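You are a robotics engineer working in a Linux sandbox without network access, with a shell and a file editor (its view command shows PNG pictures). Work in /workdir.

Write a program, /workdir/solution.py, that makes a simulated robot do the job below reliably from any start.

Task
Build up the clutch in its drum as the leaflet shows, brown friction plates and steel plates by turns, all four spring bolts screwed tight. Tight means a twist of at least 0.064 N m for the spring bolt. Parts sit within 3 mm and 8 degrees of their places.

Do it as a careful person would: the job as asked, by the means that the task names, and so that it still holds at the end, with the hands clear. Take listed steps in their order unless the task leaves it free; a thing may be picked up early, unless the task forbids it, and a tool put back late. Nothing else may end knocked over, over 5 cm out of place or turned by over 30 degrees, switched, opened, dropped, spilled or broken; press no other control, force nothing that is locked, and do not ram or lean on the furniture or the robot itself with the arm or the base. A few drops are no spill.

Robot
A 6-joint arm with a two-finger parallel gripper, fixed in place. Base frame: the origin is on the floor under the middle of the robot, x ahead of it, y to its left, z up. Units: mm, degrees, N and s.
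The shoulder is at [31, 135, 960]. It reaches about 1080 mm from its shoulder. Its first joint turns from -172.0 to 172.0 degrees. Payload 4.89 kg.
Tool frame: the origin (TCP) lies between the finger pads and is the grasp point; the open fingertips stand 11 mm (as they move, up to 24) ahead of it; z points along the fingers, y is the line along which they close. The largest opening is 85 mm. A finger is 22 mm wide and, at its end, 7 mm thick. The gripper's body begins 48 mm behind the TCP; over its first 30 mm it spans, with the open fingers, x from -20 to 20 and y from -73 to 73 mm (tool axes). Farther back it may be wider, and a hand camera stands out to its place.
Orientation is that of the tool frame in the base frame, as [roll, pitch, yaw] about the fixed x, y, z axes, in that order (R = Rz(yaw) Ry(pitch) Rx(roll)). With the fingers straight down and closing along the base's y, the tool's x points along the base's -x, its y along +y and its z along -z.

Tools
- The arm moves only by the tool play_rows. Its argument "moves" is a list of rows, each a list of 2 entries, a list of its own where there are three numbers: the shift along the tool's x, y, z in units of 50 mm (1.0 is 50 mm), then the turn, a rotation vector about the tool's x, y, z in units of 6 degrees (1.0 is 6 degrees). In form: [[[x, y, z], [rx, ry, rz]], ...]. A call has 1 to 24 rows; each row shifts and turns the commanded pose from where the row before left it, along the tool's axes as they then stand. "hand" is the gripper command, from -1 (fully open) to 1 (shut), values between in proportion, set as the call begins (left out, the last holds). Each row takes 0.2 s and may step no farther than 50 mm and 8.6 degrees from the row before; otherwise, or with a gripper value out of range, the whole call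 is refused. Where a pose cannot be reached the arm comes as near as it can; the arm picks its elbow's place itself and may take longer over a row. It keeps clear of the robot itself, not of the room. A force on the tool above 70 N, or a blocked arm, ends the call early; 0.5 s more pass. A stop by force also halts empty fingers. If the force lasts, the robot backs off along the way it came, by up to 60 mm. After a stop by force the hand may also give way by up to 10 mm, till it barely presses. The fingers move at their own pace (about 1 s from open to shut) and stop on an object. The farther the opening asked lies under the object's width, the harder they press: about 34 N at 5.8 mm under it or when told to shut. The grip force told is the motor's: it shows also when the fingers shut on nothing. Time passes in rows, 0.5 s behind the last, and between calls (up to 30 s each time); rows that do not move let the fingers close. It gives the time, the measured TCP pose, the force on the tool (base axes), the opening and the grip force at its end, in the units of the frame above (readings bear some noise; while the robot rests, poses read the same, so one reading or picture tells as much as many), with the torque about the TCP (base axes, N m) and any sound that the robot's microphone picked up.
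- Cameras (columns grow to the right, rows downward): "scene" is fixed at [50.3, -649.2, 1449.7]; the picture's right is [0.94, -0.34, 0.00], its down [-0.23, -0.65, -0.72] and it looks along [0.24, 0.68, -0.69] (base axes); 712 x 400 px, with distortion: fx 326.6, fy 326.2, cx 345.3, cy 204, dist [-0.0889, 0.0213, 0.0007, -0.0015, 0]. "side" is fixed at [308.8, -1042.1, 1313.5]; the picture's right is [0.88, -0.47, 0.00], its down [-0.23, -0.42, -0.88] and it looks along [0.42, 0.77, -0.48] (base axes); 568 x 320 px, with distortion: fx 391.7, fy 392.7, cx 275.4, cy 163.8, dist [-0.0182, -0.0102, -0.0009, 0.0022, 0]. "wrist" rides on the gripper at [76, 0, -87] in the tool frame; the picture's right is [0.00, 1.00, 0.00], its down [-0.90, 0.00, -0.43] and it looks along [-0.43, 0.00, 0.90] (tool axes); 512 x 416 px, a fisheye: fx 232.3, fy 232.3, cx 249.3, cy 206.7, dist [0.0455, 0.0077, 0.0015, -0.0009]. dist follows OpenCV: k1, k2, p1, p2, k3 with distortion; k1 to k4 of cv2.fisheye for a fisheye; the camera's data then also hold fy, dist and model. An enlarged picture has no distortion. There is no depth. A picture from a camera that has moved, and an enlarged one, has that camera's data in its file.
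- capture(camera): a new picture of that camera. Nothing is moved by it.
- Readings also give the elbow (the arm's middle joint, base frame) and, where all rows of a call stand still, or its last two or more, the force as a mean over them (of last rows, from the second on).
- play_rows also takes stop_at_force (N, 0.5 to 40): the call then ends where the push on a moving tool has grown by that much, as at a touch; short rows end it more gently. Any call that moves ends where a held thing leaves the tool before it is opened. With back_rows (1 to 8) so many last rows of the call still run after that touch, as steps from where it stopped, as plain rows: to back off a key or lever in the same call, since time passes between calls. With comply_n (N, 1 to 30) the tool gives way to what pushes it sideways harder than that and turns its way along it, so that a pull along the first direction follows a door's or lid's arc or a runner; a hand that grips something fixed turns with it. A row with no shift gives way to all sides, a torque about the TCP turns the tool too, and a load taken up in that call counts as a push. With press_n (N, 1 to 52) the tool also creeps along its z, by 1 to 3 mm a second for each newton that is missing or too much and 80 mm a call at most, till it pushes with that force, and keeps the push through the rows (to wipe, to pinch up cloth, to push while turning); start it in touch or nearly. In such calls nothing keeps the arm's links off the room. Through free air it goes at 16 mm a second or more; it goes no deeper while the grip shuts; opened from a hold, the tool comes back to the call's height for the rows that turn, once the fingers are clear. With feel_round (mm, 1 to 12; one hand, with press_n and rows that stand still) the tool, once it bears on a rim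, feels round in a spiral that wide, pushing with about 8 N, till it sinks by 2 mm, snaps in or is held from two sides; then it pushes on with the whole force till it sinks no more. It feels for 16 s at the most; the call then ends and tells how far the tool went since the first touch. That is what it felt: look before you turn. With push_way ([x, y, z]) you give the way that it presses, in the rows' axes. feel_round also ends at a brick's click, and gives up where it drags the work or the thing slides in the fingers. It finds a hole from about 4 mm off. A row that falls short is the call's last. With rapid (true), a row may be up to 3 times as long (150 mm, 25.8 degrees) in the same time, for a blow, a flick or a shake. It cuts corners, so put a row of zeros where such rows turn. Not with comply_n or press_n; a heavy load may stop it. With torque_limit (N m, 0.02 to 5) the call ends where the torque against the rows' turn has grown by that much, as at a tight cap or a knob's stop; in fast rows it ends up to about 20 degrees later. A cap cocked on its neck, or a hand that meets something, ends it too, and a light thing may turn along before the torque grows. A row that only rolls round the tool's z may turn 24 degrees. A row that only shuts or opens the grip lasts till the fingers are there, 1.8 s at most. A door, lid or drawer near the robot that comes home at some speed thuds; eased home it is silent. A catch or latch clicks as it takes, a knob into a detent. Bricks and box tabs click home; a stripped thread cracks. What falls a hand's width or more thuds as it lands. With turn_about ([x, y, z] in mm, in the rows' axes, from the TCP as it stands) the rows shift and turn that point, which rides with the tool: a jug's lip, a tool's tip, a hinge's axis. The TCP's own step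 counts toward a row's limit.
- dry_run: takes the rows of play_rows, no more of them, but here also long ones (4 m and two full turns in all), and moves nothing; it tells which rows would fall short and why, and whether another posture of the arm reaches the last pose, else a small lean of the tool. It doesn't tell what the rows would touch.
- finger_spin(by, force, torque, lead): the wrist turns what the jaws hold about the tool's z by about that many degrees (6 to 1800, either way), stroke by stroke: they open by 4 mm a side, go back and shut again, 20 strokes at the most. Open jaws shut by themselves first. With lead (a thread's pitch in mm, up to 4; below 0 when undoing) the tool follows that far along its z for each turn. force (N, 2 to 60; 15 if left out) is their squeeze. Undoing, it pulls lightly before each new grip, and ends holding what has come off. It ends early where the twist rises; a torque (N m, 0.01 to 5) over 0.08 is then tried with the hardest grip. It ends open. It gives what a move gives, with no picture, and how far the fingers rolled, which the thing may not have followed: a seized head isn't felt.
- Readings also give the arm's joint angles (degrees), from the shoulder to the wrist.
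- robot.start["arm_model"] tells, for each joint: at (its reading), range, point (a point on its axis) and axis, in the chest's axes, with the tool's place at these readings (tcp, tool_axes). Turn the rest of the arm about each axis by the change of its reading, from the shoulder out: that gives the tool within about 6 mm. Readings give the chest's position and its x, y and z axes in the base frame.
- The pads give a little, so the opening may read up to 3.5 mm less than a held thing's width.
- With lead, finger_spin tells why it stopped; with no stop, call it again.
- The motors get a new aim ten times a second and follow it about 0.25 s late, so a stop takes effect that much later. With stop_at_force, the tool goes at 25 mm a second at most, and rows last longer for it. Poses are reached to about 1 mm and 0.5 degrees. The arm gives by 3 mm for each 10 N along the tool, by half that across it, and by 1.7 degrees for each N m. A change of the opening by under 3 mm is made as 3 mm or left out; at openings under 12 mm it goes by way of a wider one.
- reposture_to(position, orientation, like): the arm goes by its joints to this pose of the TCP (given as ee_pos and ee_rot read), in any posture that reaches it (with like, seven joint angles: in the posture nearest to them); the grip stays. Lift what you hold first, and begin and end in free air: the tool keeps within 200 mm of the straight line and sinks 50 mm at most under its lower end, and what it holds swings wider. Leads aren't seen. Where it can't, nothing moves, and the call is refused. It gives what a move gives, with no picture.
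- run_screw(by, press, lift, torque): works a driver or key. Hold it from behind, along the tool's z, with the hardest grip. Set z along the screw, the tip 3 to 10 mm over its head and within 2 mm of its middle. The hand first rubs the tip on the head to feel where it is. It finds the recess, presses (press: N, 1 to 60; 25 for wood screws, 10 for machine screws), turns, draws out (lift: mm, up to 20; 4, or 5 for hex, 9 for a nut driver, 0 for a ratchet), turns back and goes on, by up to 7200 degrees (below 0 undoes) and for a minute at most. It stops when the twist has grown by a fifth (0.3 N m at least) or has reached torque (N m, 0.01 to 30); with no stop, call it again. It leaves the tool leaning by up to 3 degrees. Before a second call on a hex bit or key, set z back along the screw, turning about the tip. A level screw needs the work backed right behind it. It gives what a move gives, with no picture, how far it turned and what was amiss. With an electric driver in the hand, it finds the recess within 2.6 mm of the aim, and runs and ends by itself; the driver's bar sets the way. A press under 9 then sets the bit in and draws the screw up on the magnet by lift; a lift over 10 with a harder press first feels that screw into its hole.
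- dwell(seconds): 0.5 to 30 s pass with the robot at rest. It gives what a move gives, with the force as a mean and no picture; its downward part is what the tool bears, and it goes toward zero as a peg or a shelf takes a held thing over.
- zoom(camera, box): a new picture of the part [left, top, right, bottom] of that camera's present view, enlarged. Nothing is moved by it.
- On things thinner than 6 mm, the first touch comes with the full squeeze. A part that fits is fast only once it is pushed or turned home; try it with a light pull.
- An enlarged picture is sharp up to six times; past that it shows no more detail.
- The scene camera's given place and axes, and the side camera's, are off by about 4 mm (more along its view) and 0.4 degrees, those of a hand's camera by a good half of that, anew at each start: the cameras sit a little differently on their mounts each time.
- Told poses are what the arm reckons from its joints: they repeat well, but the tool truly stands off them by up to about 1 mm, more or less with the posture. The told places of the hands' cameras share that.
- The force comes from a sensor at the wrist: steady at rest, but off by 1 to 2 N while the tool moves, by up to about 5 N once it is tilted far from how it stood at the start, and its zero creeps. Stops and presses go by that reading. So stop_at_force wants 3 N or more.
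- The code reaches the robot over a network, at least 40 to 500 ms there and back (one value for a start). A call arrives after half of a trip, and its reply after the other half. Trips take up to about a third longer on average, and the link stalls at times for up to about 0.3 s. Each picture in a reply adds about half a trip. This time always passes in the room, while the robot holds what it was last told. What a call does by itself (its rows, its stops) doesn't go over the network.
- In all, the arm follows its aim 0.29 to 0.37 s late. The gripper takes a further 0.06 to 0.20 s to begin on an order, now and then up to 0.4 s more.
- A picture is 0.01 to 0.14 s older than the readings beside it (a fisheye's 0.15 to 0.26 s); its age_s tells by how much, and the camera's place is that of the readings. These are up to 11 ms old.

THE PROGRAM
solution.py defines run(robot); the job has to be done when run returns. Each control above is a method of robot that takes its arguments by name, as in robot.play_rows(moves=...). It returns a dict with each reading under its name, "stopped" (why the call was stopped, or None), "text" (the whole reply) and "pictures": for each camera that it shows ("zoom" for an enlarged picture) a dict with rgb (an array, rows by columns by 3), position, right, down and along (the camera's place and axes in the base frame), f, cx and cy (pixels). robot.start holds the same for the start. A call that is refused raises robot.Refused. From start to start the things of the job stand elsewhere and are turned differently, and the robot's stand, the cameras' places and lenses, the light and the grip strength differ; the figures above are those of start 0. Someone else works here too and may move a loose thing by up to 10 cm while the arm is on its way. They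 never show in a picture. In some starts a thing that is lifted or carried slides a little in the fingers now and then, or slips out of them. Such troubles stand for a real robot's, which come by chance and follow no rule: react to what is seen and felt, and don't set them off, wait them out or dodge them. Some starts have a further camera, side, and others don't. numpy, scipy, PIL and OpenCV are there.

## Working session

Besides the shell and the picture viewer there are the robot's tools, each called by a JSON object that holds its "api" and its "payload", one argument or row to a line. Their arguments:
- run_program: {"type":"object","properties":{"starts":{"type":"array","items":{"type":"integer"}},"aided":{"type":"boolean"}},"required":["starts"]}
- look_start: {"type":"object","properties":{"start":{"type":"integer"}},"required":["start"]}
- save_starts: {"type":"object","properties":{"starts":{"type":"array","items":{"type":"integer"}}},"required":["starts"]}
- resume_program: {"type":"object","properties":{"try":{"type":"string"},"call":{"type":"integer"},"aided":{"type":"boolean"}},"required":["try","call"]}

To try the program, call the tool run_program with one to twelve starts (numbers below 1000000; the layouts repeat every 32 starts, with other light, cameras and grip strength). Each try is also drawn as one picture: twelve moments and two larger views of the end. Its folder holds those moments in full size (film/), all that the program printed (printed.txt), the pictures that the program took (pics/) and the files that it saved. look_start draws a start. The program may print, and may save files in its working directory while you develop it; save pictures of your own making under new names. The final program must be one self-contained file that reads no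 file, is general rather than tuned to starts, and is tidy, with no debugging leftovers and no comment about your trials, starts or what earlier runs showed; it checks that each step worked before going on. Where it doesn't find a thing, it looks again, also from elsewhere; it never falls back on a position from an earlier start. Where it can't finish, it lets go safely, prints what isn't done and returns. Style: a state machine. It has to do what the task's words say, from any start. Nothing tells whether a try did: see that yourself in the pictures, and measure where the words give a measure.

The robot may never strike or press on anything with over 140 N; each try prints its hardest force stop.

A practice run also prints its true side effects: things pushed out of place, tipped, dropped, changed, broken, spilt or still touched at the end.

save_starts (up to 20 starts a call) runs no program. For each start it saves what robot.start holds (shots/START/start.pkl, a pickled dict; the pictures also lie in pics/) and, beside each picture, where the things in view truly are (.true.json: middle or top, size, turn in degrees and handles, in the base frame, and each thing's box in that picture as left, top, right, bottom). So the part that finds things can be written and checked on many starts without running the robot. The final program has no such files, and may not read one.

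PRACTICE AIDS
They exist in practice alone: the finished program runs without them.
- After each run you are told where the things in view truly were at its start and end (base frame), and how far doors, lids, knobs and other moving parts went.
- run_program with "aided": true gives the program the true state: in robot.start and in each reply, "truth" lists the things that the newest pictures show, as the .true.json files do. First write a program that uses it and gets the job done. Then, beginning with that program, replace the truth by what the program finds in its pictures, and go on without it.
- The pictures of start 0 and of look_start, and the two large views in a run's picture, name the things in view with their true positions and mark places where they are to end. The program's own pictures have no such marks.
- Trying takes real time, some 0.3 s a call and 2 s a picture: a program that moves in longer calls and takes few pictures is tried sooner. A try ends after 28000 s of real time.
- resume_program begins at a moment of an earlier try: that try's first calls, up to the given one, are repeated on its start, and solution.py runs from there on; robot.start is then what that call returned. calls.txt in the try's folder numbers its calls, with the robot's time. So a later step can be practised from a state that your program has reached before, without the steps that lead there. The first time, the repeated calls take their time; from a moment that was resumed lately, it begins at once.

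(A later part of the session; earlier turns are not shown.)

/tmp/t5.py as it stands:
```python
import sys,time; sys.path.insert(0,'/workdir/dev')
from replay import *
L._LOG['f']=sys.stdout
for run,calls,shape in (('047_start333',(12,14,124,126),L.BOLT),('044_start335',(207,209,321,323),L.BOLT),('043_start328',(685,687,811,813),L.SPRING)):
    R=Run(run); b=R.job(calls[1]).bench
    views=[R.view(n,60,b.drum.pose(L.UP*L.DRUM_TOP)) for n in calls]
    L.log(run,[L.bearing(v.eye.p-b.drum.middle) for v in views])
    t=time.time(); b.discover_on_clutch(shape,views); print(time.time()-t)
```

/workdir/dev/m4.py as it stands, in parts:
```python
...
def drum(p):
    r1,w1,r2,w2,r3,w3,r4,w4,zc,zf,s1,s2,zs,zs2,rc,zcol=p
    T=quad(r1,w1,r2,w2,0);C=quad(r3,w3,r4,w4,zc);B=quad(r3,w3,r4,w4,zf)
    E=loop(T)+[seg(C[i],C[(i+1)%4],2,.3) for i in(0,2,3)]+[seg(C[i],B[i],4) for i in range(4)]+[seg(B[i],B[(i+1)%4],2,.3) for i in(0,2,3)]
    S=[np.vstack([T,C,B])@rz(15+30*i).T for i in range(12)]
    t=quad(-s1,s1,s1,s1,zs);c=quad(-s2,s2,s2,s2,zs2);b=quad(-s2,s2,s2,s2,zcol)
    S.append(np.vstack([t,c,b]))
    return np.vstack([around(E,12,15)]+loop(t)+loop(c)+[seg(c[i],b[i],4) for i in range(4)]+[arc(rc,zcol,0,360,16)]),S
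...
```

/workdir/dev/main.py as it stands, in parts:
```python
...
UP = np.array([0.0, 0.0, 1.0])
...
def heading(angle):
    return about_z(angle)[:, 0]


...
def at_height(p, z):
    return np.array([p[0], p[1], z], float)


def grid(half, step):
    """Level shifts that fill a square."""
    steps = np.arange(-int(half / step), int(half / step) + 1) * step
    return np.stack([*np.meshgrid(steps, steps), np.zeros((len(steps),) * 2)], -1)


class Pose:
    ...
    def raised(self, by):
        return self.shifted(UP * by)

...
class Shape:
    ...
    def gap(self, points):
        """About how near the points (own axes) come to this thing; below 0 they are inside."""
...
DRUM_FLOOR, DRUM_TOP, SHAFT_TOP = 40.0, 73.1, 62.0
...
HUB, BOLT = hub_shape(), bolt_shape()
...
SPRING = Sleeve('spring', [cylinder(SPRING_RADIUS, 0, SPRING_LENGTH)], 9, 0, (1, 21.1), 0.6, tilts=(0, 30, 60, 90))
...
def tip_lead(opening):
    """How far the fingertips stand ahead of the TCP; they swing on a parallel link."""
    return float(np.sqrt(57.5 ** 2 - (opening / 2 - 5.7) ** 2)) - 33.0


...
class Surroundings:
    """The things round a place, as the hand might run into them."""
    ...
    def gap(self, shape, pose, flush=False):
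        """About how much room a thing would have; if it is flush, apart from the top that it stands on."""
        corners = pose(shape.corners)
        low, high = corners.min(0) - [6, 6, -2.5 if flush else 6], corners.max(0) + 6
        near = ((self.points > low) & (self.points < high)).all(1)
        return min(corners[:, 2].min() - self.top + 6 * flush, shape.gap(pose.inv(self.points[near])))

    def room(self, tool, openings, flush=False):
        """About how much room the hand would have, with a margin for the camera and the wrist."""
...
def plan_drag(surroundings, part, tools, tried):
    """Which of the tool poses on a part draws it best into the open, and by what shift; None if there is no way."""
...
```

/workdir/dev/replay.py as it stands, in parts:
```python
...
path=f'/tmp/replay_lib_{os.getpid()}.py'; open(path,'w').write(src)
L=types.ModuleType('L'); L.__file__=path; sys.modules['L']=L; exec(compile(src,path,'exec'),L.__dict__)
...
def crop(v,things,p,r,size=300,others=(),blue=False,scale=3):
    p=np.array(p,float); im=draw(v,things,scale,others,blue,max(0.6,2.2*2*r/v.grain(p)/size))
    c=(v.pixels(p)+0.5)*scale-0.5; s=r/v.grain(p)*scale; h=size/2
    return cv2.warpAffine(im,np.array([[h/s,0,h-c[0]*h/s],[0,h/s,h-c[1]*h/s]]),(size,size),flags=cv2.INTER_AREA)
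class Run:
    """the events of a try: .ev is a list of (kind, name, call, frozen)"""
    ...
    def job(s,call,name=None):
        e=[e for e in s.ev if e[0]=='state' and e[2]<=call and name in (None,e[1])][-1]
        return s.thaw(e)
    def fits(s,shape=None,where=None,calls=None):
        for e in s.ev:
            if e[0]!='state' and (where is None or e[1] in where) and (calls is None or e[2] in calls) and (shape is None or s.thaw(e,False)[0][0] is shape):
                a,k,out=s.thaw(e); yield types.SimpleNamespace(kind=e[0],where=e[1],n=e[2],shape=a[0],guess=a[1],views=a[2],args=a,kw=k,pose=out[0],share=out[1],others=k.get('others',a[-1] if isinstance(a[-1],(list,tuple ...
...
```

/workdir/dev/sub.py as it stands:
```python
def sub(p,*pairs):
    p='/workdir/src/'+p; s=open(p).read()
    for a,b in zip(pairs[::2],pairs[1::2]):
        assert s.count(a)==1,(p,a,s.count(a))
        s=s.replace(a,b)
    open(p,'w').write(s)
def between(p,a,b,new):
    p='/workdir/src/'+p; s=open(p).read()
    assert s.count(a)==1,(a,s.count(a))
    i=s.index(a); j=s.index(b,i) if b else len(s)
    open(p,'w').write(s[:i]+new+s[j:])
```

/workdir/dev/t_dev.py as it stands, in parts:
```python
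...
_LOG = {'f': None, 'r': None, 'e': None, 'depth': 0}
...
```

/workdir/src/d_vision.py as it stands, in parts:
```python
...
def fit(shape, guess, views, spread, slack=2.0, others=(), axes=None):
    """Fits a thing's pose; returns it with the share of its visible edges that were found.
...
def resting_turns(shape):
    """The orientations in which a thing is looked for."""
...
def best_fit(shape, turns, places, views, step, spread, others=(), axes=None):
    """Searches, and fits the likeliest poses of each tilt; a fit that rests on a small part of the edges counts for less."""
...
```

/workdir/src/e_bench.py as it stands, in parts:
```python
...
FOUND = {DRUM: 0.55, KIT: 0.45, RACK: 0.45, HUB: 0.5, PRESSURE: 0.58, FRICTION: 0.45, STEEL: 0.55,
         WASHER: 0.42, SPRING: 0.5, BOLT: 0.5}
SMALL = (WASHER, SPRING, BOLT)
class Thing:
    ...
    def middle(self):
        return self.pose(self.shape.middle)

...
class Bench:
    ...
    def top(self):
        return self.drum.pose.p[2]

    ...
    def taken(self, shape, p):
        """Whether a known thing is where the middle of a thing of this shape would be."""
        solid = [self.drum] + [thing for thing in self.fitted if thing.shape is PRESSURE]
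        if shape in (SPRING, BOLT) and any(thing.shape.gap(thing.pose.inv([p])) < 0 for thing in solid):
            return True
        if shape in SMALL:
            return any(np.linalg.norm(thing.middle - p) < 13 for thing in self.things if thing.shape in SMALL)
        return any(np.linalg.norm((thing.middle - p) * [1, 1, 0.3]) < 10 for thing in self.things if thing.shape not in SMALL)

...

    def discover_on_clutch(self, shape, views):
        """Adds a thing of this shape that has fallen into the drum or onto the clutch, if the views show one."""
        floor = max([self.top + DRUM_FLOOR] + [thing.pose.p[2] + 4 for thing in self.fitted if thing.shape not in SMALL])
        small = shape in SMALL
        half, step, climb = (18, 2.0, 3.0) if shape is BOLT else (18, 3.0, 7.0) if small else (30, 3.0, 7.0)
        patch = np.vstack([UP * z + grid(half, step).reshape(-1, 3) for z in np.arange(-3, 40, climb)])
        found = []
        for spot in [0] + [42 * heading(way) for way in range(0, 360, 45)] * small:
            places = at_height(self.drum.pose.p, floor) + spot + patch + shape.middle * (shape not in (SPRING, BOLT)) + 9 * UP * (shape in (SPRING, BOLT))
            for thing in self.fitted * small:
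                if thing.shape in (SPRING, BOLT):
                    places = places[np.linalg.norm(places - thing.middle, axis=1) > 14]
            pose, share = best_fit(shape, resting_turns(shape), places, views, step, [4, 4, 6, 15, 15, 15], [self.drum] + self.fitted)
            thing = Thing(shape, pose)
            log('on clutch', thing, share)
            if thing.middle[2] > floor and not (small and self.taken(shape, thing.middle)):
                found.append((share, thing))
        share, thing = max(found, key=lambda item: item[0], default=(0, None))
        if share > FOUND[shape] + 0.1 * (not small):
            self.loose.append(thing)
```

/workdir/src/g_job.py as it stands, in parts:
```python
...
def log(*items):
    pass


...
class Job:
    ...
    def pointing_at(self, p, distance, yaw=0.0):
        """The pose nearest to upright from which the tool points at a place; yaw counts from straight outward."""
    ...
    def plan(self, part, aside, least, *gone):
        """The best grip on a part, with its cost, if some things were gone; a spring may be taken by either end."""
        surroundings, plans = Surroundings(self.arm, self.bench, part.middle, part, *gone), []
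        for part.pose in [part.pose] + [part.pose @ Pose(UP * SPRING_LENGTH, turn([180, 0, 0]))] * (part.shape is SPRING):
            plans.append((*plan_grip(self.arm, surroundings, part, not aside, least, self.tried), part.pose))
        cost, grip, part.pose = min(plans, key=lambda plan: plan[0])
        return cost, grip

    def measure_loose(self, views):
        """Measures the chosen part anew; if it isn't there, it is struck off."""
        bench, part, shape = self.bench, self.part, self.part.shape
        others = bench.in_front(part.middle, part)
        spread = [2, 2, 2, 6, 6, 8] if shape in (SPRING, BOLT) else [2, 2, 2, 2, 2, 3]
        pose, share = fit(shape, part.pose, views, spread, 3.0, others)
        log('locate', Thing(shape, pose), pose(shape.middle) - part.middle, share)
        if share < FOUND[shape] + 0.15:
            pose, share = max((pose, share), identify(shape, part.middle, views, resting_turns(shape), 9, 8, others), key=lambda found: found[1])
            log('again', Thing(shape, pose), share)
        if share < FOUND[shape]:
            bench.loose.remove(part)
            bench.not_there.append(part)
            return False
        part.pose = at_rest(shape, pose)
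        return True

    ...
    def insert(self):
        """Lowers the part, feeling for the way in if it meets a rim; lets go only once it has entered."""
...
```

```bash
cd /workdir; cat > /tmp/e7.py <<'E'
import sys; sys.path.insert(0,'/workdir/dev')
from sub import *
between('e_bench.py',"    def discover_on_clutch(",None,'''    def discover_on_clutch(self, shape, views):
        """Adds a thing of this shape that has fallen into the drum or onto the clutch, if the views show one."""
        floor = max([self.top + DRUM_FLOOR] + [thing.pose.p[2] + 4 for thing in self.fitted if thing.shape not in SMALL])
        small = shape in SMALL
        step, rises = (2.0, range(-4, 27, 3)) if shape is BOLT else (3.0, range(-3, 40, 7))
        patch = np.vstack([shape.middle + UP * rise + grid(18 if small else 30, step).reshape(-1, 3) for rise in rises])
        found = []
        for spot in [0] + [42 * heading(way) for way in range(0, 360, 45)] * small:
            places = at_height(self.drum.pose.p, floor) + spot + patch
            for thing in self.fitted:
                if thing.shape in (SPRING, BOLT):
                    places = places[np.linalg.norm(places - thing.middle, axis=1) > 15]
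            pose, share = best_fit(shape, resting_turns(shape), places, views, step, [4, 4, 6, 15, 15, 15], [self.drum] + self.fitted)
            thing = Thing(shape, pose)
            log('identify on clutch', thing, share)
            if thing.middle[2] > floor and not (small and self.taken(shape, thing.middle)):
                found.append((share, thing))
        share, thing = max(found, key=lambda item: item[0], default=(0, None))
        log('on clutch', thing, share)
        if share > FOUND[shape] + 0.1 * (not small):
            self.loose.append(thing)
''')
sub('e_bench.py',"""            return any(np.linalg.norm(thing.middle - p) < 13 for thing in self.things if thing.shape in SMALL)
""","""            return any(np.linalg.norm(thing.middle - p) < (17 if thing.shape is shape is SPRING else 13)
                       for thing in self.things if thing.shape in SMALL)
""")
sub('g_job.py',"""        pose, share = fit(shape, part.pose, views, spread, 3.0, others)
        log('locate', Thing(shape, pose), pose(shape.middle) - part.middle, share)
""","""        pose = part.pose
        for _ in range(4):
            guess = pose
            pose, share = fit(shape, guess, views, spread, 3.0, others)
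            if np.linalg.norm(pose(shape.middle) - guess(shape.middle)) < 1.5 and between(pose.axis, guess.axis) < 3:
                break
        log('locate', Thing(shape, pose), pose(shape.middle) - part.middle, share)
""")
E
python3 /tmp/e7.py; python3 /tmp/t5.py | grep -v identify; cat > /tmp/t6.py <<'E'
import sys,time; sys.path.insert(0,'/workdir/dev')
from replay import *
L._LOG['f']=sys.stdout
R=Run('045_start320'); job=R.job(1,'drag'); b=job.bench; part=job.part
f=[f for f in R.fits(None,('measure_loose',),[5])][-1]
job.measure_loose(f.views)
ims=[crop(v,[part],part.middle,32,400) for v in f.views]
cv2.imwrite('/tmp/v1.png',np.hstack(ims)[...,::-1])
for aside in (False,True):
    for least in (0.8,-1.5):
        c,g=job.plan(part,aside,least); L.log(aside,least,c,g and (g.width,g.flush,L.between(-(part.pose@g.tool).axis,L.UP)))
skin = part.pose(part.shape.skin); top = skin[skin[:, 2] > skin[:, 2].max() - 1]
touch = top[np.linalg.norm(top - top.mean(0), axis=1).argmin()]
tools = [job.pointing_at(touch, L.tip_lead(0), yaw) for yaw in range(-150, 151, 30)]
S=L.Surroundings(job.arm,b,part.middle,part)
L.log(touch,[S.room(t,[0]) for t in tools],S.gap(part.shape,part.pose.raised(2)))
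L.log(L.plan_drag(S,part,tools,[]))
E
python3 /tmp/t6.py
```

```text
 047_start333 (104.17, -157.42, -88.66, 173.87)
 on clutch <bolt [899.0 -152.7 817.1] y-62 t55.1> 0.56
71.92094540596008
 044_start335 (92.14, -167.44, 151.63, -106.72)
 on clutch <bolt [847.7 -228.4 830.2] y-12 t57.9> 0.33
71.59440970420837
 043_start328 (95.36, -163.70, 94.95, -164.62)
 on clutch <spring [828.4 -210.1 820.5] y18 t95.2> 0.64
25.06258749961853
 locate <washer [718.8 -220.0 747.7] y-0 t24.1> [1.1 0.3 4.1] 1.00
 False 0.80 inf None
 False -1.50 inf None
 True 0.80 inf None
 True -1.50 83.44 (10, True, 8.17)
 [706.7 -231.1 756.1] (-0.94, -0.94, -0.94, -0.94, -0.94, -0.94, -0.94, -0.94, -0.94, -0.94, -0.94) 0.74
 None
```

View /tmp/v1.png

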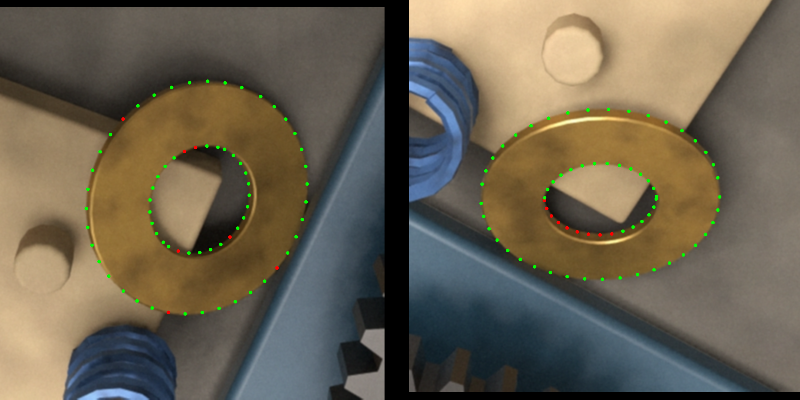

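```bash
cd /workdir; ls; ls dev src; wc -l src/*; cat dev/build.sh; ls -d tries/* runs/* 2>/dev/null | tail -20
```

```text
dev
pics
runs
shots
solution.py
src
start0
dev:
__pycache__
build.sh
chk.py
ef.py
geo.py
lg.sh
lib.py
m0.npy
m1.py
m2.py
m3.py
m4.py
m5.py
main.py
odd.py
off.py
rb.py
replay.py
resume.py
slips.py
sub.py
t_d1.py
t_d2.py
t_dev.py
t_drop.py
t_exp.py
t_quick.py
t_res.py
t_s1.py
t_short.py
t_stop.py
t_surv.py
t_survey.py
t_tmp.py
tile.py

src:
a_geometry.py
b_shapes.py
c_arm.py
d_vision.py
e_bench.py
f_grips.py
g_job.py
   122 src/a_geometry.py
   257 src/b_shapes.py
   159 src/c_arm.py
   346 src/d_vision.py
   190 src/e_bench.py
   227 src/f_grips.py
   675 src/g_job.py
  1976 total
#!/bin/bash
# builds main.py (the program) and solution.py (the program plus optional development trailers)
cd /workdir
cat src/[a-z]_*.py > dev/main.py
cp dev/main.py solution.py
for t in "$@"; do cat dev/$t >> solution.py; done
python3 -c "import ast;ast.parse(open('/workdir/solution.py').read())"
runs/038_start294
runs/038_start298
runs/038_start301
runs/039_start298
runs/040_start288
runs/041_start298
runs/042_start298
runs/043_start320
runs/043_start321
runs/043_start323
runs/043_start325
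runs/043_start328
runs/043_start330
runs/043_start333
runs/043_start335
runs/044_start335
runs/045_start320
runs/046_start328
runs/047_start333
runs/048_start325
```

```bash
cd /workdir; cat src/a_geometry* src/b_shapes* src/c_arm*
```

```text
"""Builds up a multi-plate clutch in its drum.

Order of the leaflet: thrust washer, hub, four friction plates and three steel
plates by turns, pressure plate, four springs, four spring bolts.

Every part is found by fitting a model of its edges to pictures of the wrist
camera, is measured again in the hand, and is checked where it was put.
Lengths are in mm and angles in degrees.
"""
import contextlib
import functools
import itertools

import cv2
import numpy as np
from scipy.spatial import ConvexHull
from scipy.spatial.transform import Rotation

UP = np.array([0.0, 0.0, 1.0])


# ---------------------------------------------------------------- geometry

def unit(v):
    return v / np.maximum(np.linalg.norm(v, axis=-1, keepdims=True), 1e-9)


def turn(vector):
    """Rotation matrix of a rotation vector."""
    return cv2.Rodrigues(np.radians(np.asarray(vector, float)))[0]


def turn_vector(matrix):
    return Rotation.from_matrix(matrix).as_rotvec(degrees=True)


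def about_z(angle):
    return turn([0, 0, angle])


def heading(angle):
    return about_z(angle)[:, 0]


def bearing(v):
    return float(np.degrees(np.arctan2(v[1], v[0])))


def wrap(angle, period=360.0):
    return (angle + period / 2) % period - period / 2


def between(a, b):
    return float(np.degrees(np.arctan2(np.linalg.norm(np.cross(a, b)), a @ b)))


def swing(a, b):
    """The least rotation that takes direction a to direction b."""
    axis = np.cross(a, b)
    if np.linalg.norm(axis) < 1e-9:
        axis = np.cross(a, [1.0, 0.1, 0.0])
    return turn(unit(axis) * between(a, b))


def apart(a, b):
    """Distance as seen from above."""
    return float(np.hypot(a[0] - b[0], a[1] - b[1]))


def at_height(p, z):
    return np.array([p[0], p[1], z], float)


def grid(half, step):
    """Level shifts that fill a square."""
    steps = np.arange(-int(half / step), int(half / step) + 1) * step
    return np.stack([*np.meshgrid(steps, steps), np.zeros((len(steps),) * 2)], -1)


class Pose:
    """A place and an orientation."""

    def __init__(self, p=(0, 0, 0), R=None):
        self.p = np.array(p, float)
        self.R = np.eye(3) if R is None else np.array(R, float)

    def __matmul__(self, other):
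        return Pose(self(other.p), self.R @ other.R)

    def __call__(self, points):
        return np.asarray(points, float) @ self.R.T + self.p

    @property
    def inv(self):
        return Pose(-self.p @ self.R, self.R.T)

    @property
    def axis(self):
        return self.R[:, 2]

    @property
    def tilt(self):
        return between(self.axis, UP)

    @property
    def yaw(self):
        return bearing((swing(self.axis, UP) @ self.R)[:, 0])

    def shifted(self, by):
        return Pose(self.p + by, self.R)

    def raised(self, by):
        return self.shifted(UP * by)

    def varied(self, x):
        """Shifted by x[:3] and turned by x[3:], both in its own axes."""
        return self @ Pose(x[:3], turn(x[3:]))


def level(p, yaw=0.0):
    return Pose(p, about_z(yaw))


# ------------------------------------------------------- shapes of the parts
# An edge point is a row: place (3), direction (3), shade.  Shade 1 says that
# the face on the left of the direction is the darker one, 0 says nothing.

def arc(r, z, count, start=0.0, end=360.0, centre=(0, 0), shade=0):
    a = np.radians(start + (end - start) * (np.arange(count) + 0.5) / count)
    c, s, one = np.cos(a), np.sin(a), np.ones(count)
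    return np.c_[centre[0] + r * c, centre[1] + r * s, z * one, -s, c, 0 * one, shade * one]


def line(a, b, count, shade=0):
    a, b = np.array(a, float), np.array(b, float)
    t = (np.arange(count)[:, None] + 1.0) / (count + 1)
    return np.c_[a + (b - a) * t, np.tile([*unit(b - a), shade], (count, 1))]


def chain(corners, count, closed=False):
    corners = list(corners) + ([corners[0]] if closed else [])
    return np.vstack([line(a, b, count) for a, b in zip(corners, corners[1:])])


def band(inner, outer, z):
    """The outline of a ring, which has the ring on its left."""
    return np.vstack([arc(outer, z, 60), arc(inner, z, 50) * [1, 1, 1, -1, -1, -1, 1]])


def placed(edges, pose):
    return np.c_[pose(edges[:, :3]), edges[:, 3:6] @ pose.R.T, edges[:, 6]]


def around(count, edges, first=0.0):
    edges = np.vstack(edges)
    return np.vstack([placed(edges, level((0, 0, 0), first + 360 * i / count)) for i in range(count)])


def quad(r1, w1, r2, w2, z):
    return np.array([[r1, -w1, z], [r2, -w2, z], [r2, w2, z], [r1, w1, z]], float)


def square(half, z):
    return quad(-half, half, half, half, z)


def box(x, y, z):
    return np.array(list(itertools.product(x, y, z)), float)


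def cylinder(r, z0, z1, centre=(0, 0), sides=20):
    return np.vstack([arc(r, z, sides, centre=centre)[:, :3] for z in (z0, z1)])


def copies(count, corners, first=0.0):
    return [np.vstack(corners) @ about_z(first + 360 * i / count).T for i in range(count)]


def ring(inner, outer, z0, z1):
    sector = [arc(inner / np.cos(np.radians(15)), z, 2, -15, 45)[:, :3] for z in (z0, z1)]
    return copies(12, sector + [arc(outer, z, 3, -7.5, 37.5)[:, :3] for z in (z0, z1)])


class Shape:
    """A thing's edges, the convex lumps that make it up, and its round shafts.

    The origin is the middle of its underside.  `period` is the turn after
    which it looks the same, and `tilts` are the angles at which it comes to
    rest.  `outline` bounds a flat face that is easy to spot, by its edges or,
    if there is one, by its `tint` (weights of red, green and blue).
    """

    def __init__(self, name, edges, lumps, period=360.0, outline=None, tint=None, shafts=(), tilts=(0,)):
        self.name, self.period, self.shafts, self.tilts = name, period, shafts, tilts
        self.outline, self.tint = outline, tint
        self.edges = np.vstack(edges) if edges else np.zeros((0, 7))
        self.lumps = list(lumps)
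        self.planes = [np.unique(ConvexHull(lump).equations.round(5), axis=0) for lump in self.lumps]
        self.corners = np.vstack(self.lumps)
        self.height = self.corners[:, 2].max()
        self.middle = UP * (self.height + self.corners[:, 2].min()) / 2
        self.radius = np.linalg.norm(self.corners - self.middle, axis=1).max()

    def skin(self):
        """Points all over the surface, about 2 mm apart."""
        points = []
        for lump in self.lumps:
            for a, b, c in lump[ConvexHull(lump).simplices]:
                u, v = (np.linspace(0, 1, int(np.linalg.norm(p - a) / 2) + 2) for p in (b, c))
                u, v = (w.ravel() for w in np.meshgrid(u, v))
                points.append((a + np.outer(u, b - a) + np.outer(v, c - a))[u + v <= 1.001])
        points = np.vstack(points)
        return points[np.unique((points / 1.5).round(), axis=0, return_index=True)[1]]

    def hides(self, points, eye):
        """Which points (own axes) this thing hides from the eye."""
        hidden = np.zeros(len(points), bool)
        sight = unit(eye - points)
        if not (np.linalg.norm(np.cross(points - self.middle, sight), axis=1) < self.radius).any():
            return hidden
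        for planes in self.planes:
            rate = sight @ planes[:, :3].T
            reach = -(points @ planes[:, :3].T + planes[:, 3] + 0.2) / np.where(abs(rate) < 1e-9, 1e-9, rate)
            enter = np.where(rate < 0, reach, 0).max(1)
            hidden |= enter < np.where(rate >= 0, reach, np.inf).min(1)
        return hidden

    def gap(self, points):
        """About how near the points (own axes) come to this thing; below 0 they are inside."""
        least = 6.0
        for lump, planes in zip(self.lumps, self.planes):
            near = points[((points > lump.min(0) - least) & (points < lump.max(0) + least)).all(1)]
            if len(near):
                least = min(least, (near @ planes[:, :3].T + planes[:, 3]).max(1).min())
        return least

    def seen_from(self, eye):
        """The edge points, shaft outlines included, that show from the eye (own axes)."""
        edges = [self.edges]
        for r, z0, z1, centre, count in self.shafts:
            edges += shaft_sides(r, z0, z1, centre, count, eye)[0]
        edges = np.vstack(edges)
        return edges[~self.hides(edges[:, :3], eye)]


def shaft_sides(r, z0, z1, centre, count, eye):
    """The two lines that bound a shaft, the eye's bearing, and their angle from it."""
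    to_eye = eye[:2] - np.array(centre)
    spread = np.degrees(np.arccos(min(1.0, r / max(np.hypot(*to_eye), 1e-6))))
    feet = [r * heading(bearing(to_eye) + side * spread) + [*centre, 0] for side in (-1, 1)]
    sides = [line(feet[0] + UP * z0, feet[0] + UP * z1, count), line(feet[1] + UP * z1, feet[1] + UP * z0, count)]
    return sides, bearing(to_eye), spread


class Sleeve(Shape):
    """A round thing that is known by the outline of its colour alone; a coil looks slimmer from the side."""

    def __init__(self, name, lumps, outer, bore, ends, slimmer=0.0, **more):
        super().__init__(name, [], lumps, 1, **more)
        self.outer, self.bore, self.ends, self.slimmer = outer, bore, ends, slimmer

    def seen_from(self, eye):
        parts, broadside = [], (1 - unit(eye - self.middle)[2] ** 2) ** 4
        for r, shade in [(self.outer - self.slimmer * broadside, 1), (self.bore, -1)][:2 if self.bore else 1]:
            sides, facing, spread = shaft_sides(r, *self.ends, (0, 0), int(self.height / 3), eye)
            rims = []
            for z, outward in zip(self.ends, (-shade, shade)):
                rim = arc(r, z, int(20 + r))
                front = abs(wrap(np.degrees(np.arctan2(rim[:, 1], rim[:, 0])) - facing)) < spread
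                rims.append(rim[front != ((eye[2] - z) * outward > 0)])
            edges = np.vstack(rims + (sides if spread > 25 else []))
            edges[:, 6] = -shade * np.sign((np.cross(edges[:, :3] - self.middle, edges[:, 3:6]) * (eye - edges[:, :3])).sum(1))
            parts.append(edges)
        return np.vstack(parts)


BOARD_TOP, RAIL_TOP = 9.0, 17.0
WASHER_BAR = (-45.0, 45.0, RAIL_TOP)
BENCH_END, BENCH_FRONT = 600.0, 280.0       # from the drum; a wall may stand at either end
DRUM_FLOOR, DRUM_TOP, SHAFT_TOP = 40.0, 73.1, 62.0
HUB_FLANGE, HUB_WALL_TOP, POST_TOP = 4.0, 22.9, 51.0
POST_CIRCLE, POST_RADIUS, KNOB_RADIUS, KNOB_TOP = 26.0, 5.9, 10.4, 21.0
POSTS = [POST_CIRCLE * heading(45 + 90 * i) for i in range(4)]
SPRING_RADIUS, SPRING_LENGTH = 9.5, 22.0
SHANK, FLANGE_TOP, BOLT_LENGTH, FLANGE_RADIUS, HEAD_WIDTH = 12.0, 14.5, 24.0, 10.5, 12.0


def drum_shape():
    top = quad(59.2, 6.0, 64.2, 7.55, DRUM_TOP)
    neck, foot = (quad(57.25, 8.56, 63.45, 10.3, z) for z in (DRUM_TOP - 3, DRUM_FLOOR))
    finger = [chain(top[[2, 3, 0, 1]], 2), line(neck[3], neck[0], 2), line(foot[3], foot[0], 2)]
    finger += [line(a, b, 2) for a, b in zip(neck, foot)]
    finger += [line((64.2, 7.55 * s, DRUM_TOP), (64.8, 0, DRUM_TOP), 1) for s in (-1, 1)]
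    shaft = [square(3.6, SHAFT_TOP), square(6, SHAFT_TOP - 3.6), square(6, DRUM_FLOOR)]
    edges = [around(12, finger, 15), chain(shaft[0], 2, True), chain(shaft[1], 3, True)]
    lumps = copies(12, [top, neck, foot], 15) + [np.vstack(shaft), cylinder(63.5, 32, DRUM_FLOOR, sides=36)]
    lumps += [cylinder(77, 8, 32, sides=36)] + copies(4, [cylinder(5.5, 8, 12, (70, 70), 6)])
    return Shape('drum', edges, lumps, 90, chain(square(81, 7.5), 30, True), (-1, 0, 1))


def hub_shape():
    top = quad(39.4, 3.7, 42.1, 3.7, HUB_WALL_TOP)
    neck, foot = (quad(38.9, 6.2, 42.9, 7.4, z) for z in (HUB_WALL_TOP - 3, HUB_FLANGE))
    spline = [chain(top, 1), line(neck[1], foot[1], 1), line(neck[2], foot[2], 1), arc(39.4, HUB_WALL_TOP, 1, 10, 20)]
    edges = [arc(55, HUB_FLANGE, 48), arc(34.7, HUB_WALL_TOP, 36), arc(12.5, 16, 12), around(12, spline, 15),
             chain(square(6.25, 16), 3, True)]
    edges += [arc(3.1, POST_TOP - 1.1, 8, centre=post) for post in POSTS]
    lumps = copies(12, [top, neck, foot], 15) + ring(34.7, 39.4, HUB_FLANGE, HUB_WALL_TOP)
    lumps += [cylinder(POST_RADIUS, HUB_FLANGE, POST_TOP - 1.3, post, 10) for post in POSTS]
    lumps += [cylinder(55, 0, HUB_FLANGE, sides=36)]
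    shafts = [(POST_RADIUS, 28, POST_TOP, post[:2], 4) for post in POSTS]
    return Shape('hub', edges, lumps, 90, arc(55, HUB_FLANGE, 120), shafts=shafts)


def friction_shape(z=3.5):
    pad = [arc(54.3, z, 2, 1.5, 13.5, shade=1), arc(45.3, z, 2, 1.5, 13.5, shade=-1)]
    groove = [line((45.3, 0.65 * s, z), (54.3, 0.65 * s, z), 1, s) for s in (-1, 1)]
    tab = chain(quad(56, 5.9, 63.6, 5.9, z - 1), 2)
    lumps = ring(45, 55, 0, z) + copies(12, [box((55, 63.6), (-5.9, 5.9), (1, z - 1))])
    return Shape('friction plate', [around(24, pad + groove), around(12, [tab])], lumps, 30, band(45.3, 54.3, z), (1.5, -1.5, 0))


def steel_shape(z=2.0):
    tooth = quad(40.4, 3.5, 44.3, 3.5, z)
    sector = [arc(55, z, 5, 0, 30), arc(44.45, z, 3, 7, 23), line(tooth[0], tooth[3], 3),
              line(tooth[0], tooth[1], 2), line(tooth[3], tooth[2], 2)]
    lumps = ring(44.45, 55, 0, z) + copies(12, [box((40.4, 45), (-3.5, 3.5), (0, z))])
    return Shape('steel plate', [around(12, sector)], lumps, 30, arc(55, z, 120))


def pressure_shape(z=4.0):
    edges = [arc(55, z, 60), arc(8.5, KNOB_TOP, 16, shade=1), arc(4.95, KNOB_TOP, 12, shade=-1)]
    edges += [arc(6.5, z, 16, centre=post) for post in POSTS]
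    lumps = [cylinder(KNOB_RADIUS, z, KNOB_TOP), cylinder(55, 0, z, sides=36)]
    return Shape('pressure plate', edges, lumps, 90, arc(55, z, 120), shafts=[(KNOB_RADIUS, z, KNOB_TOP, (0, 0), 4)])


def bolt_shape():
    top, neck, foot = (arc(width / 3 ** 0.5, z, 6)[:, :3]
                       for width, z in ((10.8, BOLT_LENGTH), (HEAD_WIDTH, BOLT_LENGTH - 0.7), (HEAD_WIDTH, FLANGE_TOP)))
    edges = [arc(FLANGE_RADIUS, FLANGE_TOP, 32), chain((top + neck) / 2, 3, True), chain(foot, 2, True), arc(2.7, 0.2, 8)]
    edges += [line(a, b, 2) for a, b in zip(neck, foot)] + [arc(FLANGE_RADIUS, SHANK, 24)]
    shank = np.vstack([cylinder(3, 1.4, SHANK, sides=10), arc(1.8, 0, 10)[:, :3]])
    lumps = [shank, cylinder(FLANGE_RADIUS + 0.15, SHANK, FLANGE_TOP), np.vstack([top, neck, foot])]
    return Shape('bolt', edges, lumps, 60, shafts=[(3, 0, SHANK, (0, 0), 6)], tilts=(0, 54, 114, 180))


def kit_shape():
    """The small board, with the washer's bar, four bolt holders and four spring pegs."""
    edges = [chain(square(66, BOARD_TOP), 15, True)]
    lumps = [box((-66, 66), (-66, 66), (0, BOARD_TOP)), box((-49, -41), (24, 66), (BOARD_TOP, RAIL_TOP))]
    for x, y in ((-45, 0), (-45, -45), (0, 45), (0, 0)):
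        edges += [chain(square(8.5, 25) + [x, y, 0], 3, True), arc(3.25, 25, 8, centre=(x, y))]
        lumps.append(box((x - 8.5, x + 8.5), (y - 8.5, y + 8.5), (BOARD_TOP, 25)))
    for centre in ((0, -45), (45, 45), (45, 0), (45, -45)):
        edges.append(arc(4.25, 16, 8, centre=centre))
        lumps.append(cylinder(4.25, BOARD_TOP, 16, centre, 8))
    return Shape('kit board', edges, lumps, 360, chain(square(66, BOARD_TOP), 30, True), (1, 0, -1))


def rack_shape():
    """A large board on whose rails the plates lie."""
    edges, lumps = [chain(square(149, BOARD_TOP), 25, True)], [box((-149, 149), (-149, 149), (0, BOARD_TOP))]
    for x in (-108, -52, 52, 108):
        edges += [line((x + side, -145, RAIL_TOP), (x + side, 145, RAIL_TOP), 16) for side in (-3.5, 3.5)]
        lumps.append(box((x - 3.5, x + 3.5), (-145, 145), (BOARD_TOP, RAIL_TOP)))
    return Shape('rack', edges, lumps, 180, chain(square(149, BOARD_TOP), 50, True), (1, 0, -1))


DRUM, KIT, RACK = drum_shape(), kit_shape(), rack_shape()
BASE = Shape('base plate', [], [box((-81, 81), (-81, 81), (0, 8))])
KEEP_OUT = Shape('room for the leaflet', [], [box((0, 4), (-190, 190), (0, 270))])
POST = Shape('post', [arc(3.1, -1.1, 20, shade=1), arc(POST_RADIUS - 0.1, -0.9, 24)], [cylinder(POST_RADIUS - 0.2, -20, -1.3)])
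HUB, BOLT = hub_shape(), bolt_shape()
FRICTION, STEEL, PRESSURE = friction_shape(), steel_shape(), pressure_shape()
WASHER = Sleeve('washer', ring(9, 19, 0, 2), 19, 9, (0.35, 1.65), outline=band(9, 19, 2), tint=(0.5, 0.5, -1))
SPRING = Sleeve('spring', [cylinder(SPRING_RADIUS, 0, SPRING_LENGTH)], 9, 0, (1, 21.1), 0.6, tilts=(0, 30, 60, 90))
ORDER = [WASHER, HUB] + [FRICTION, STEEL] * 3 + [FRICTION, PRESSURE] + [SPRING] * 4 + [BOLT] * 4

# ------------------------------------------------------------------ the arm

HAND_DOWN = np.diag([-1.0, 1.0, -1.0])
STILL = [[0, 0, 0], [0, 0, 0]]
FULL_OPENING = 85.0


def tip_lead(opening):
    """How far the fingertips stand ahead of the TCP; they swing on a parallel link."""
    return float(np.sqrt(57.5 ** 2 - (opening / 2 - 5.7) ** 2)) - 33.0


def hand_down(yaw, back=UP):
    """Tool axes with the wrist towards `back`; at yaw 0 the camera is on the robot's side."""
    return swing(UP, back) @ about_z(yaw) @ HAND_DOWN


@functools.lru_cache(None)
def hand_shape(opening):
    """The gripper, in the tool's axes."""
    y, tip = opening / 2, tip_lead(opening)
    pad = box((-11, 11), (y, y + 7), (tip, tip - 38))
    back = np.vstack([box((-9, 9), (y + 5, y + 7), (tip - 3.5,)), box((-9, 9), (y + 5, y + 13), (tip - 7, tip - 38))])
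    link = np.vstack([box((-14, 14), (y + 4, y + 10), (tip - 20,)), box((-20, 20), (y + 1, y + 14), (tip - 38,)),
                      box((-20, 20), (y, y + 31), (tip - 47,)), box((-20, 20), (5, min(73, y + 48)), (-85,))])
    body = [box((-20, 20), (-42, 42), (-60, -80)), box((-38, 38), (-42, 42), (-78, -260)), box((-57, -30), (-19, 19), (-82, -200))]
    return Shape('hand', [], [lump * [1, side, 1] for lump in (pad, back, link) for side in (-1, 1)] + body)


CAMERA_HOUSING = Shape('camera', [], [box((35, 114), (-34, 34), (-68, -136))])


class Arm:
    """Moves the tool, keeps track of the commanded pose and knows the arm's reach."""

    def __init__(self, robot):
        self.robot = robot
        self.reading = robot.start
        self.aim = self.pose
        model = robot.start['arm_model']
        points = np.array(model['point']) + robot.start['chest position']
        pitch, wrist_axis = np.array(model['axis'][1]), np.array(model['axis'][5])
        tcp = np.array(model['tcp']) + robot.start['chest position']
        span = lambda a, b: np.linalg.norm(np.cross(points[a] - points[b], pitch))
        self.shoulder = at_height(points[0], points[1][2])
        self.side_offset = (tcp - points[0]) @ pitch
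        self.stretch = span(3, 1) + span(4, 3)
        self.wrist_link = abs((points[6] - points[5]) @ wrist_axis)
        self.tool_length = (tcp - points[5]) @ self.pose.axis
        self.most_roll = np.abs(model['range'][-1]).min() - 4

    @property
    def pose(self):
        return Pose(self.reading['ee_pos'], Rotation.from_euler('xyz', self.reading['ee_rot'], degrees=True).as_matrix())

    @property
    def opening(self):
        return self.reading['opening']

    @property
    def force(self):
        return np.array(self.reading.get('mean force', self.reading['ft_force']))

    @property
    def lost_load(self):
        return 'left the tool' in (self.reading['stopped'] or '')

    def pinches(self, width):
        return self.reading['grasp_force'] > 2.5 and -4.5 < self.opening - width < 2.5

    def outward(self, p):
        """Bearing of a place as seen from the arm's first axis."""
        return bearing(p - self.shoulder)

    def posture(self, pose):
        """Reach to spare, the last joint's angle and the two wrist points for a tool pose."""
        wrist = pose.p - self.tool_length * pose.axis
        radius = max(apart(wrist, self.shoulder), self.side_offset + 1)
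        pitch = heading(self.outward(wrist) - np.degrees(np.arcsin(self.side_offset / radius)) + 90)
        link = unit(np.cross(pose.axis, pitch))
        forearm_end = wrist - self.wrist_link * link
        spare = self.stretch - np.linalg.norm(forearm_end - self.side_offset * pitch - self.shoulder)
        roll = bearing([-pose.R[:, 0] @ link, pose.R[:, 1] @ link])
        return spare, roll, (wrist, forearm_end, forearm_end - self.side_offset * pitch)

    def reaches(self, pose, spare=4.0):
        left, roll, _ = self.posture(pose)
        return left >= spare and abs(roll) < self.most_roll

    def drawn_in(self, pose, spare=6.0):
        """The pose, brought towards the robot as far as needed to be in reach."""
        for _ in range(8):
            short = spare - self.posture(pose)[0]
            if short <= 0:
                break
            pose = pose.shifted(-(short + 0.2) * heading(self.outward(pose.p)))
        return pose

    def line_to(self, start, goal, step, angle_step=7.2):
        """Poses along a straight way; the hand never rolls through its joint's stop.

        Its lean either stays as it is or turns along with it, whichever suits the two ends better.
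        """
        def split(pose):
            lean = swing(UP, -pose.axis)
            rolled = self.outward(pose.p) - self.posture(pose)[1]
            return turn_vector(lean), rolled + wrap(bearing((lean.T @ pose.R @ HAND_DOWN)[:, 0]) - rolled)
        (lean0, yaw0), (lean1, yaw1) = split(start), split(goal)
        along = min((0.0, yaw1 - yaw0), key=lambda angle: np.linalg.norm(lean1 - about_z(angle) @ lean0))
        change = about_z(-along) @ lean1 - lean0
        rotation = np.hypot(np.linalg.norm(change), yaw1 - yaw0)
        count = int(np.ceil(max(np.linalg.norm(goal.p - start.p) / step, rotation / angle_step, 1e-6)))
        return [Pose(start.p + (goal.p - start.p) * t,
                     turn(about_z(along * t) @ (lean0 + change * t)) @ about_z(yaw0 + (yaw1 - yaw0) * t) @ HAND_DOWN)
                for t in np.arange(1, count + 1) / count]

    def move(self, *goals, step=40.0, settle=False, **options):
        """Goes through the goals in straight lines; returns why it stopped early, if it did.

        Rows are relative, so small errors add up; they are dropped wherever the arm may settle in free air.
        """
        way = [self.aim]
        for goal in goals:
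            for pose in self.line_to(way[-1], goal, step):
                way += self.line_to(way[-1], self.drawn_in(pose, 1.0), 48, 8.0)
        way += [way[-1]] * 2 * settle
        while len(way) > 1:
            part, way = way[:25], way[min(24, len(way) - 1):]
            steps = [a.inv @ b for a, b in zip(part, part[1:])]
            rows = [[(s.p / 50).round(5).tolist(), (turn_vector(s.R) / 6).round(5).tolist()] for s in steps]
            self.reading = self.robot.play_rows(moves=rows, **options)
            self.aim = part[-1]
            if self.reading['stopped']:
                self.aim = self.nearest_on(part)
                return self.reading['stopped']
        if settle:
            self.aim = self.pose
        return None

    def feel_to(self, goal, back, force):
        """Comes to a goal from the direction `back`, settling once on the way; tells whether it met something."""
        return bool(self.move(goal.shifted(back), step=4, settle=True, stop_at_force=force)
                    or self.move(goal, goal, step=3, stop_at_force=force))

    def nearest_on(self, way):
        """The pose on a way that the tool got to."""
        now = self.pose
        fine = [pose for a, b in zip(way, way[1:]) for pose in [a] + self.line_to(a, b, 0.25)]
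        return min(fine, key=lambda pose: np.linalg.norm(pose.p - now.p) + np.linalg.norm(pose.R - now.R) * 40)

    def rest(self):
        """Lets the arm settle and takes its pose as the commanded one."""
        self.reading = self.robot.play_rows(moves=[STILL] * 2)
        self.aim = self.pose

    def set_hand(self, opening):
        self.reading = self.robot.play_rows(moves=[STILL], hand=float(np.clip(1 - 2 * opening / FULL_OPENING, -1, 1)))
```

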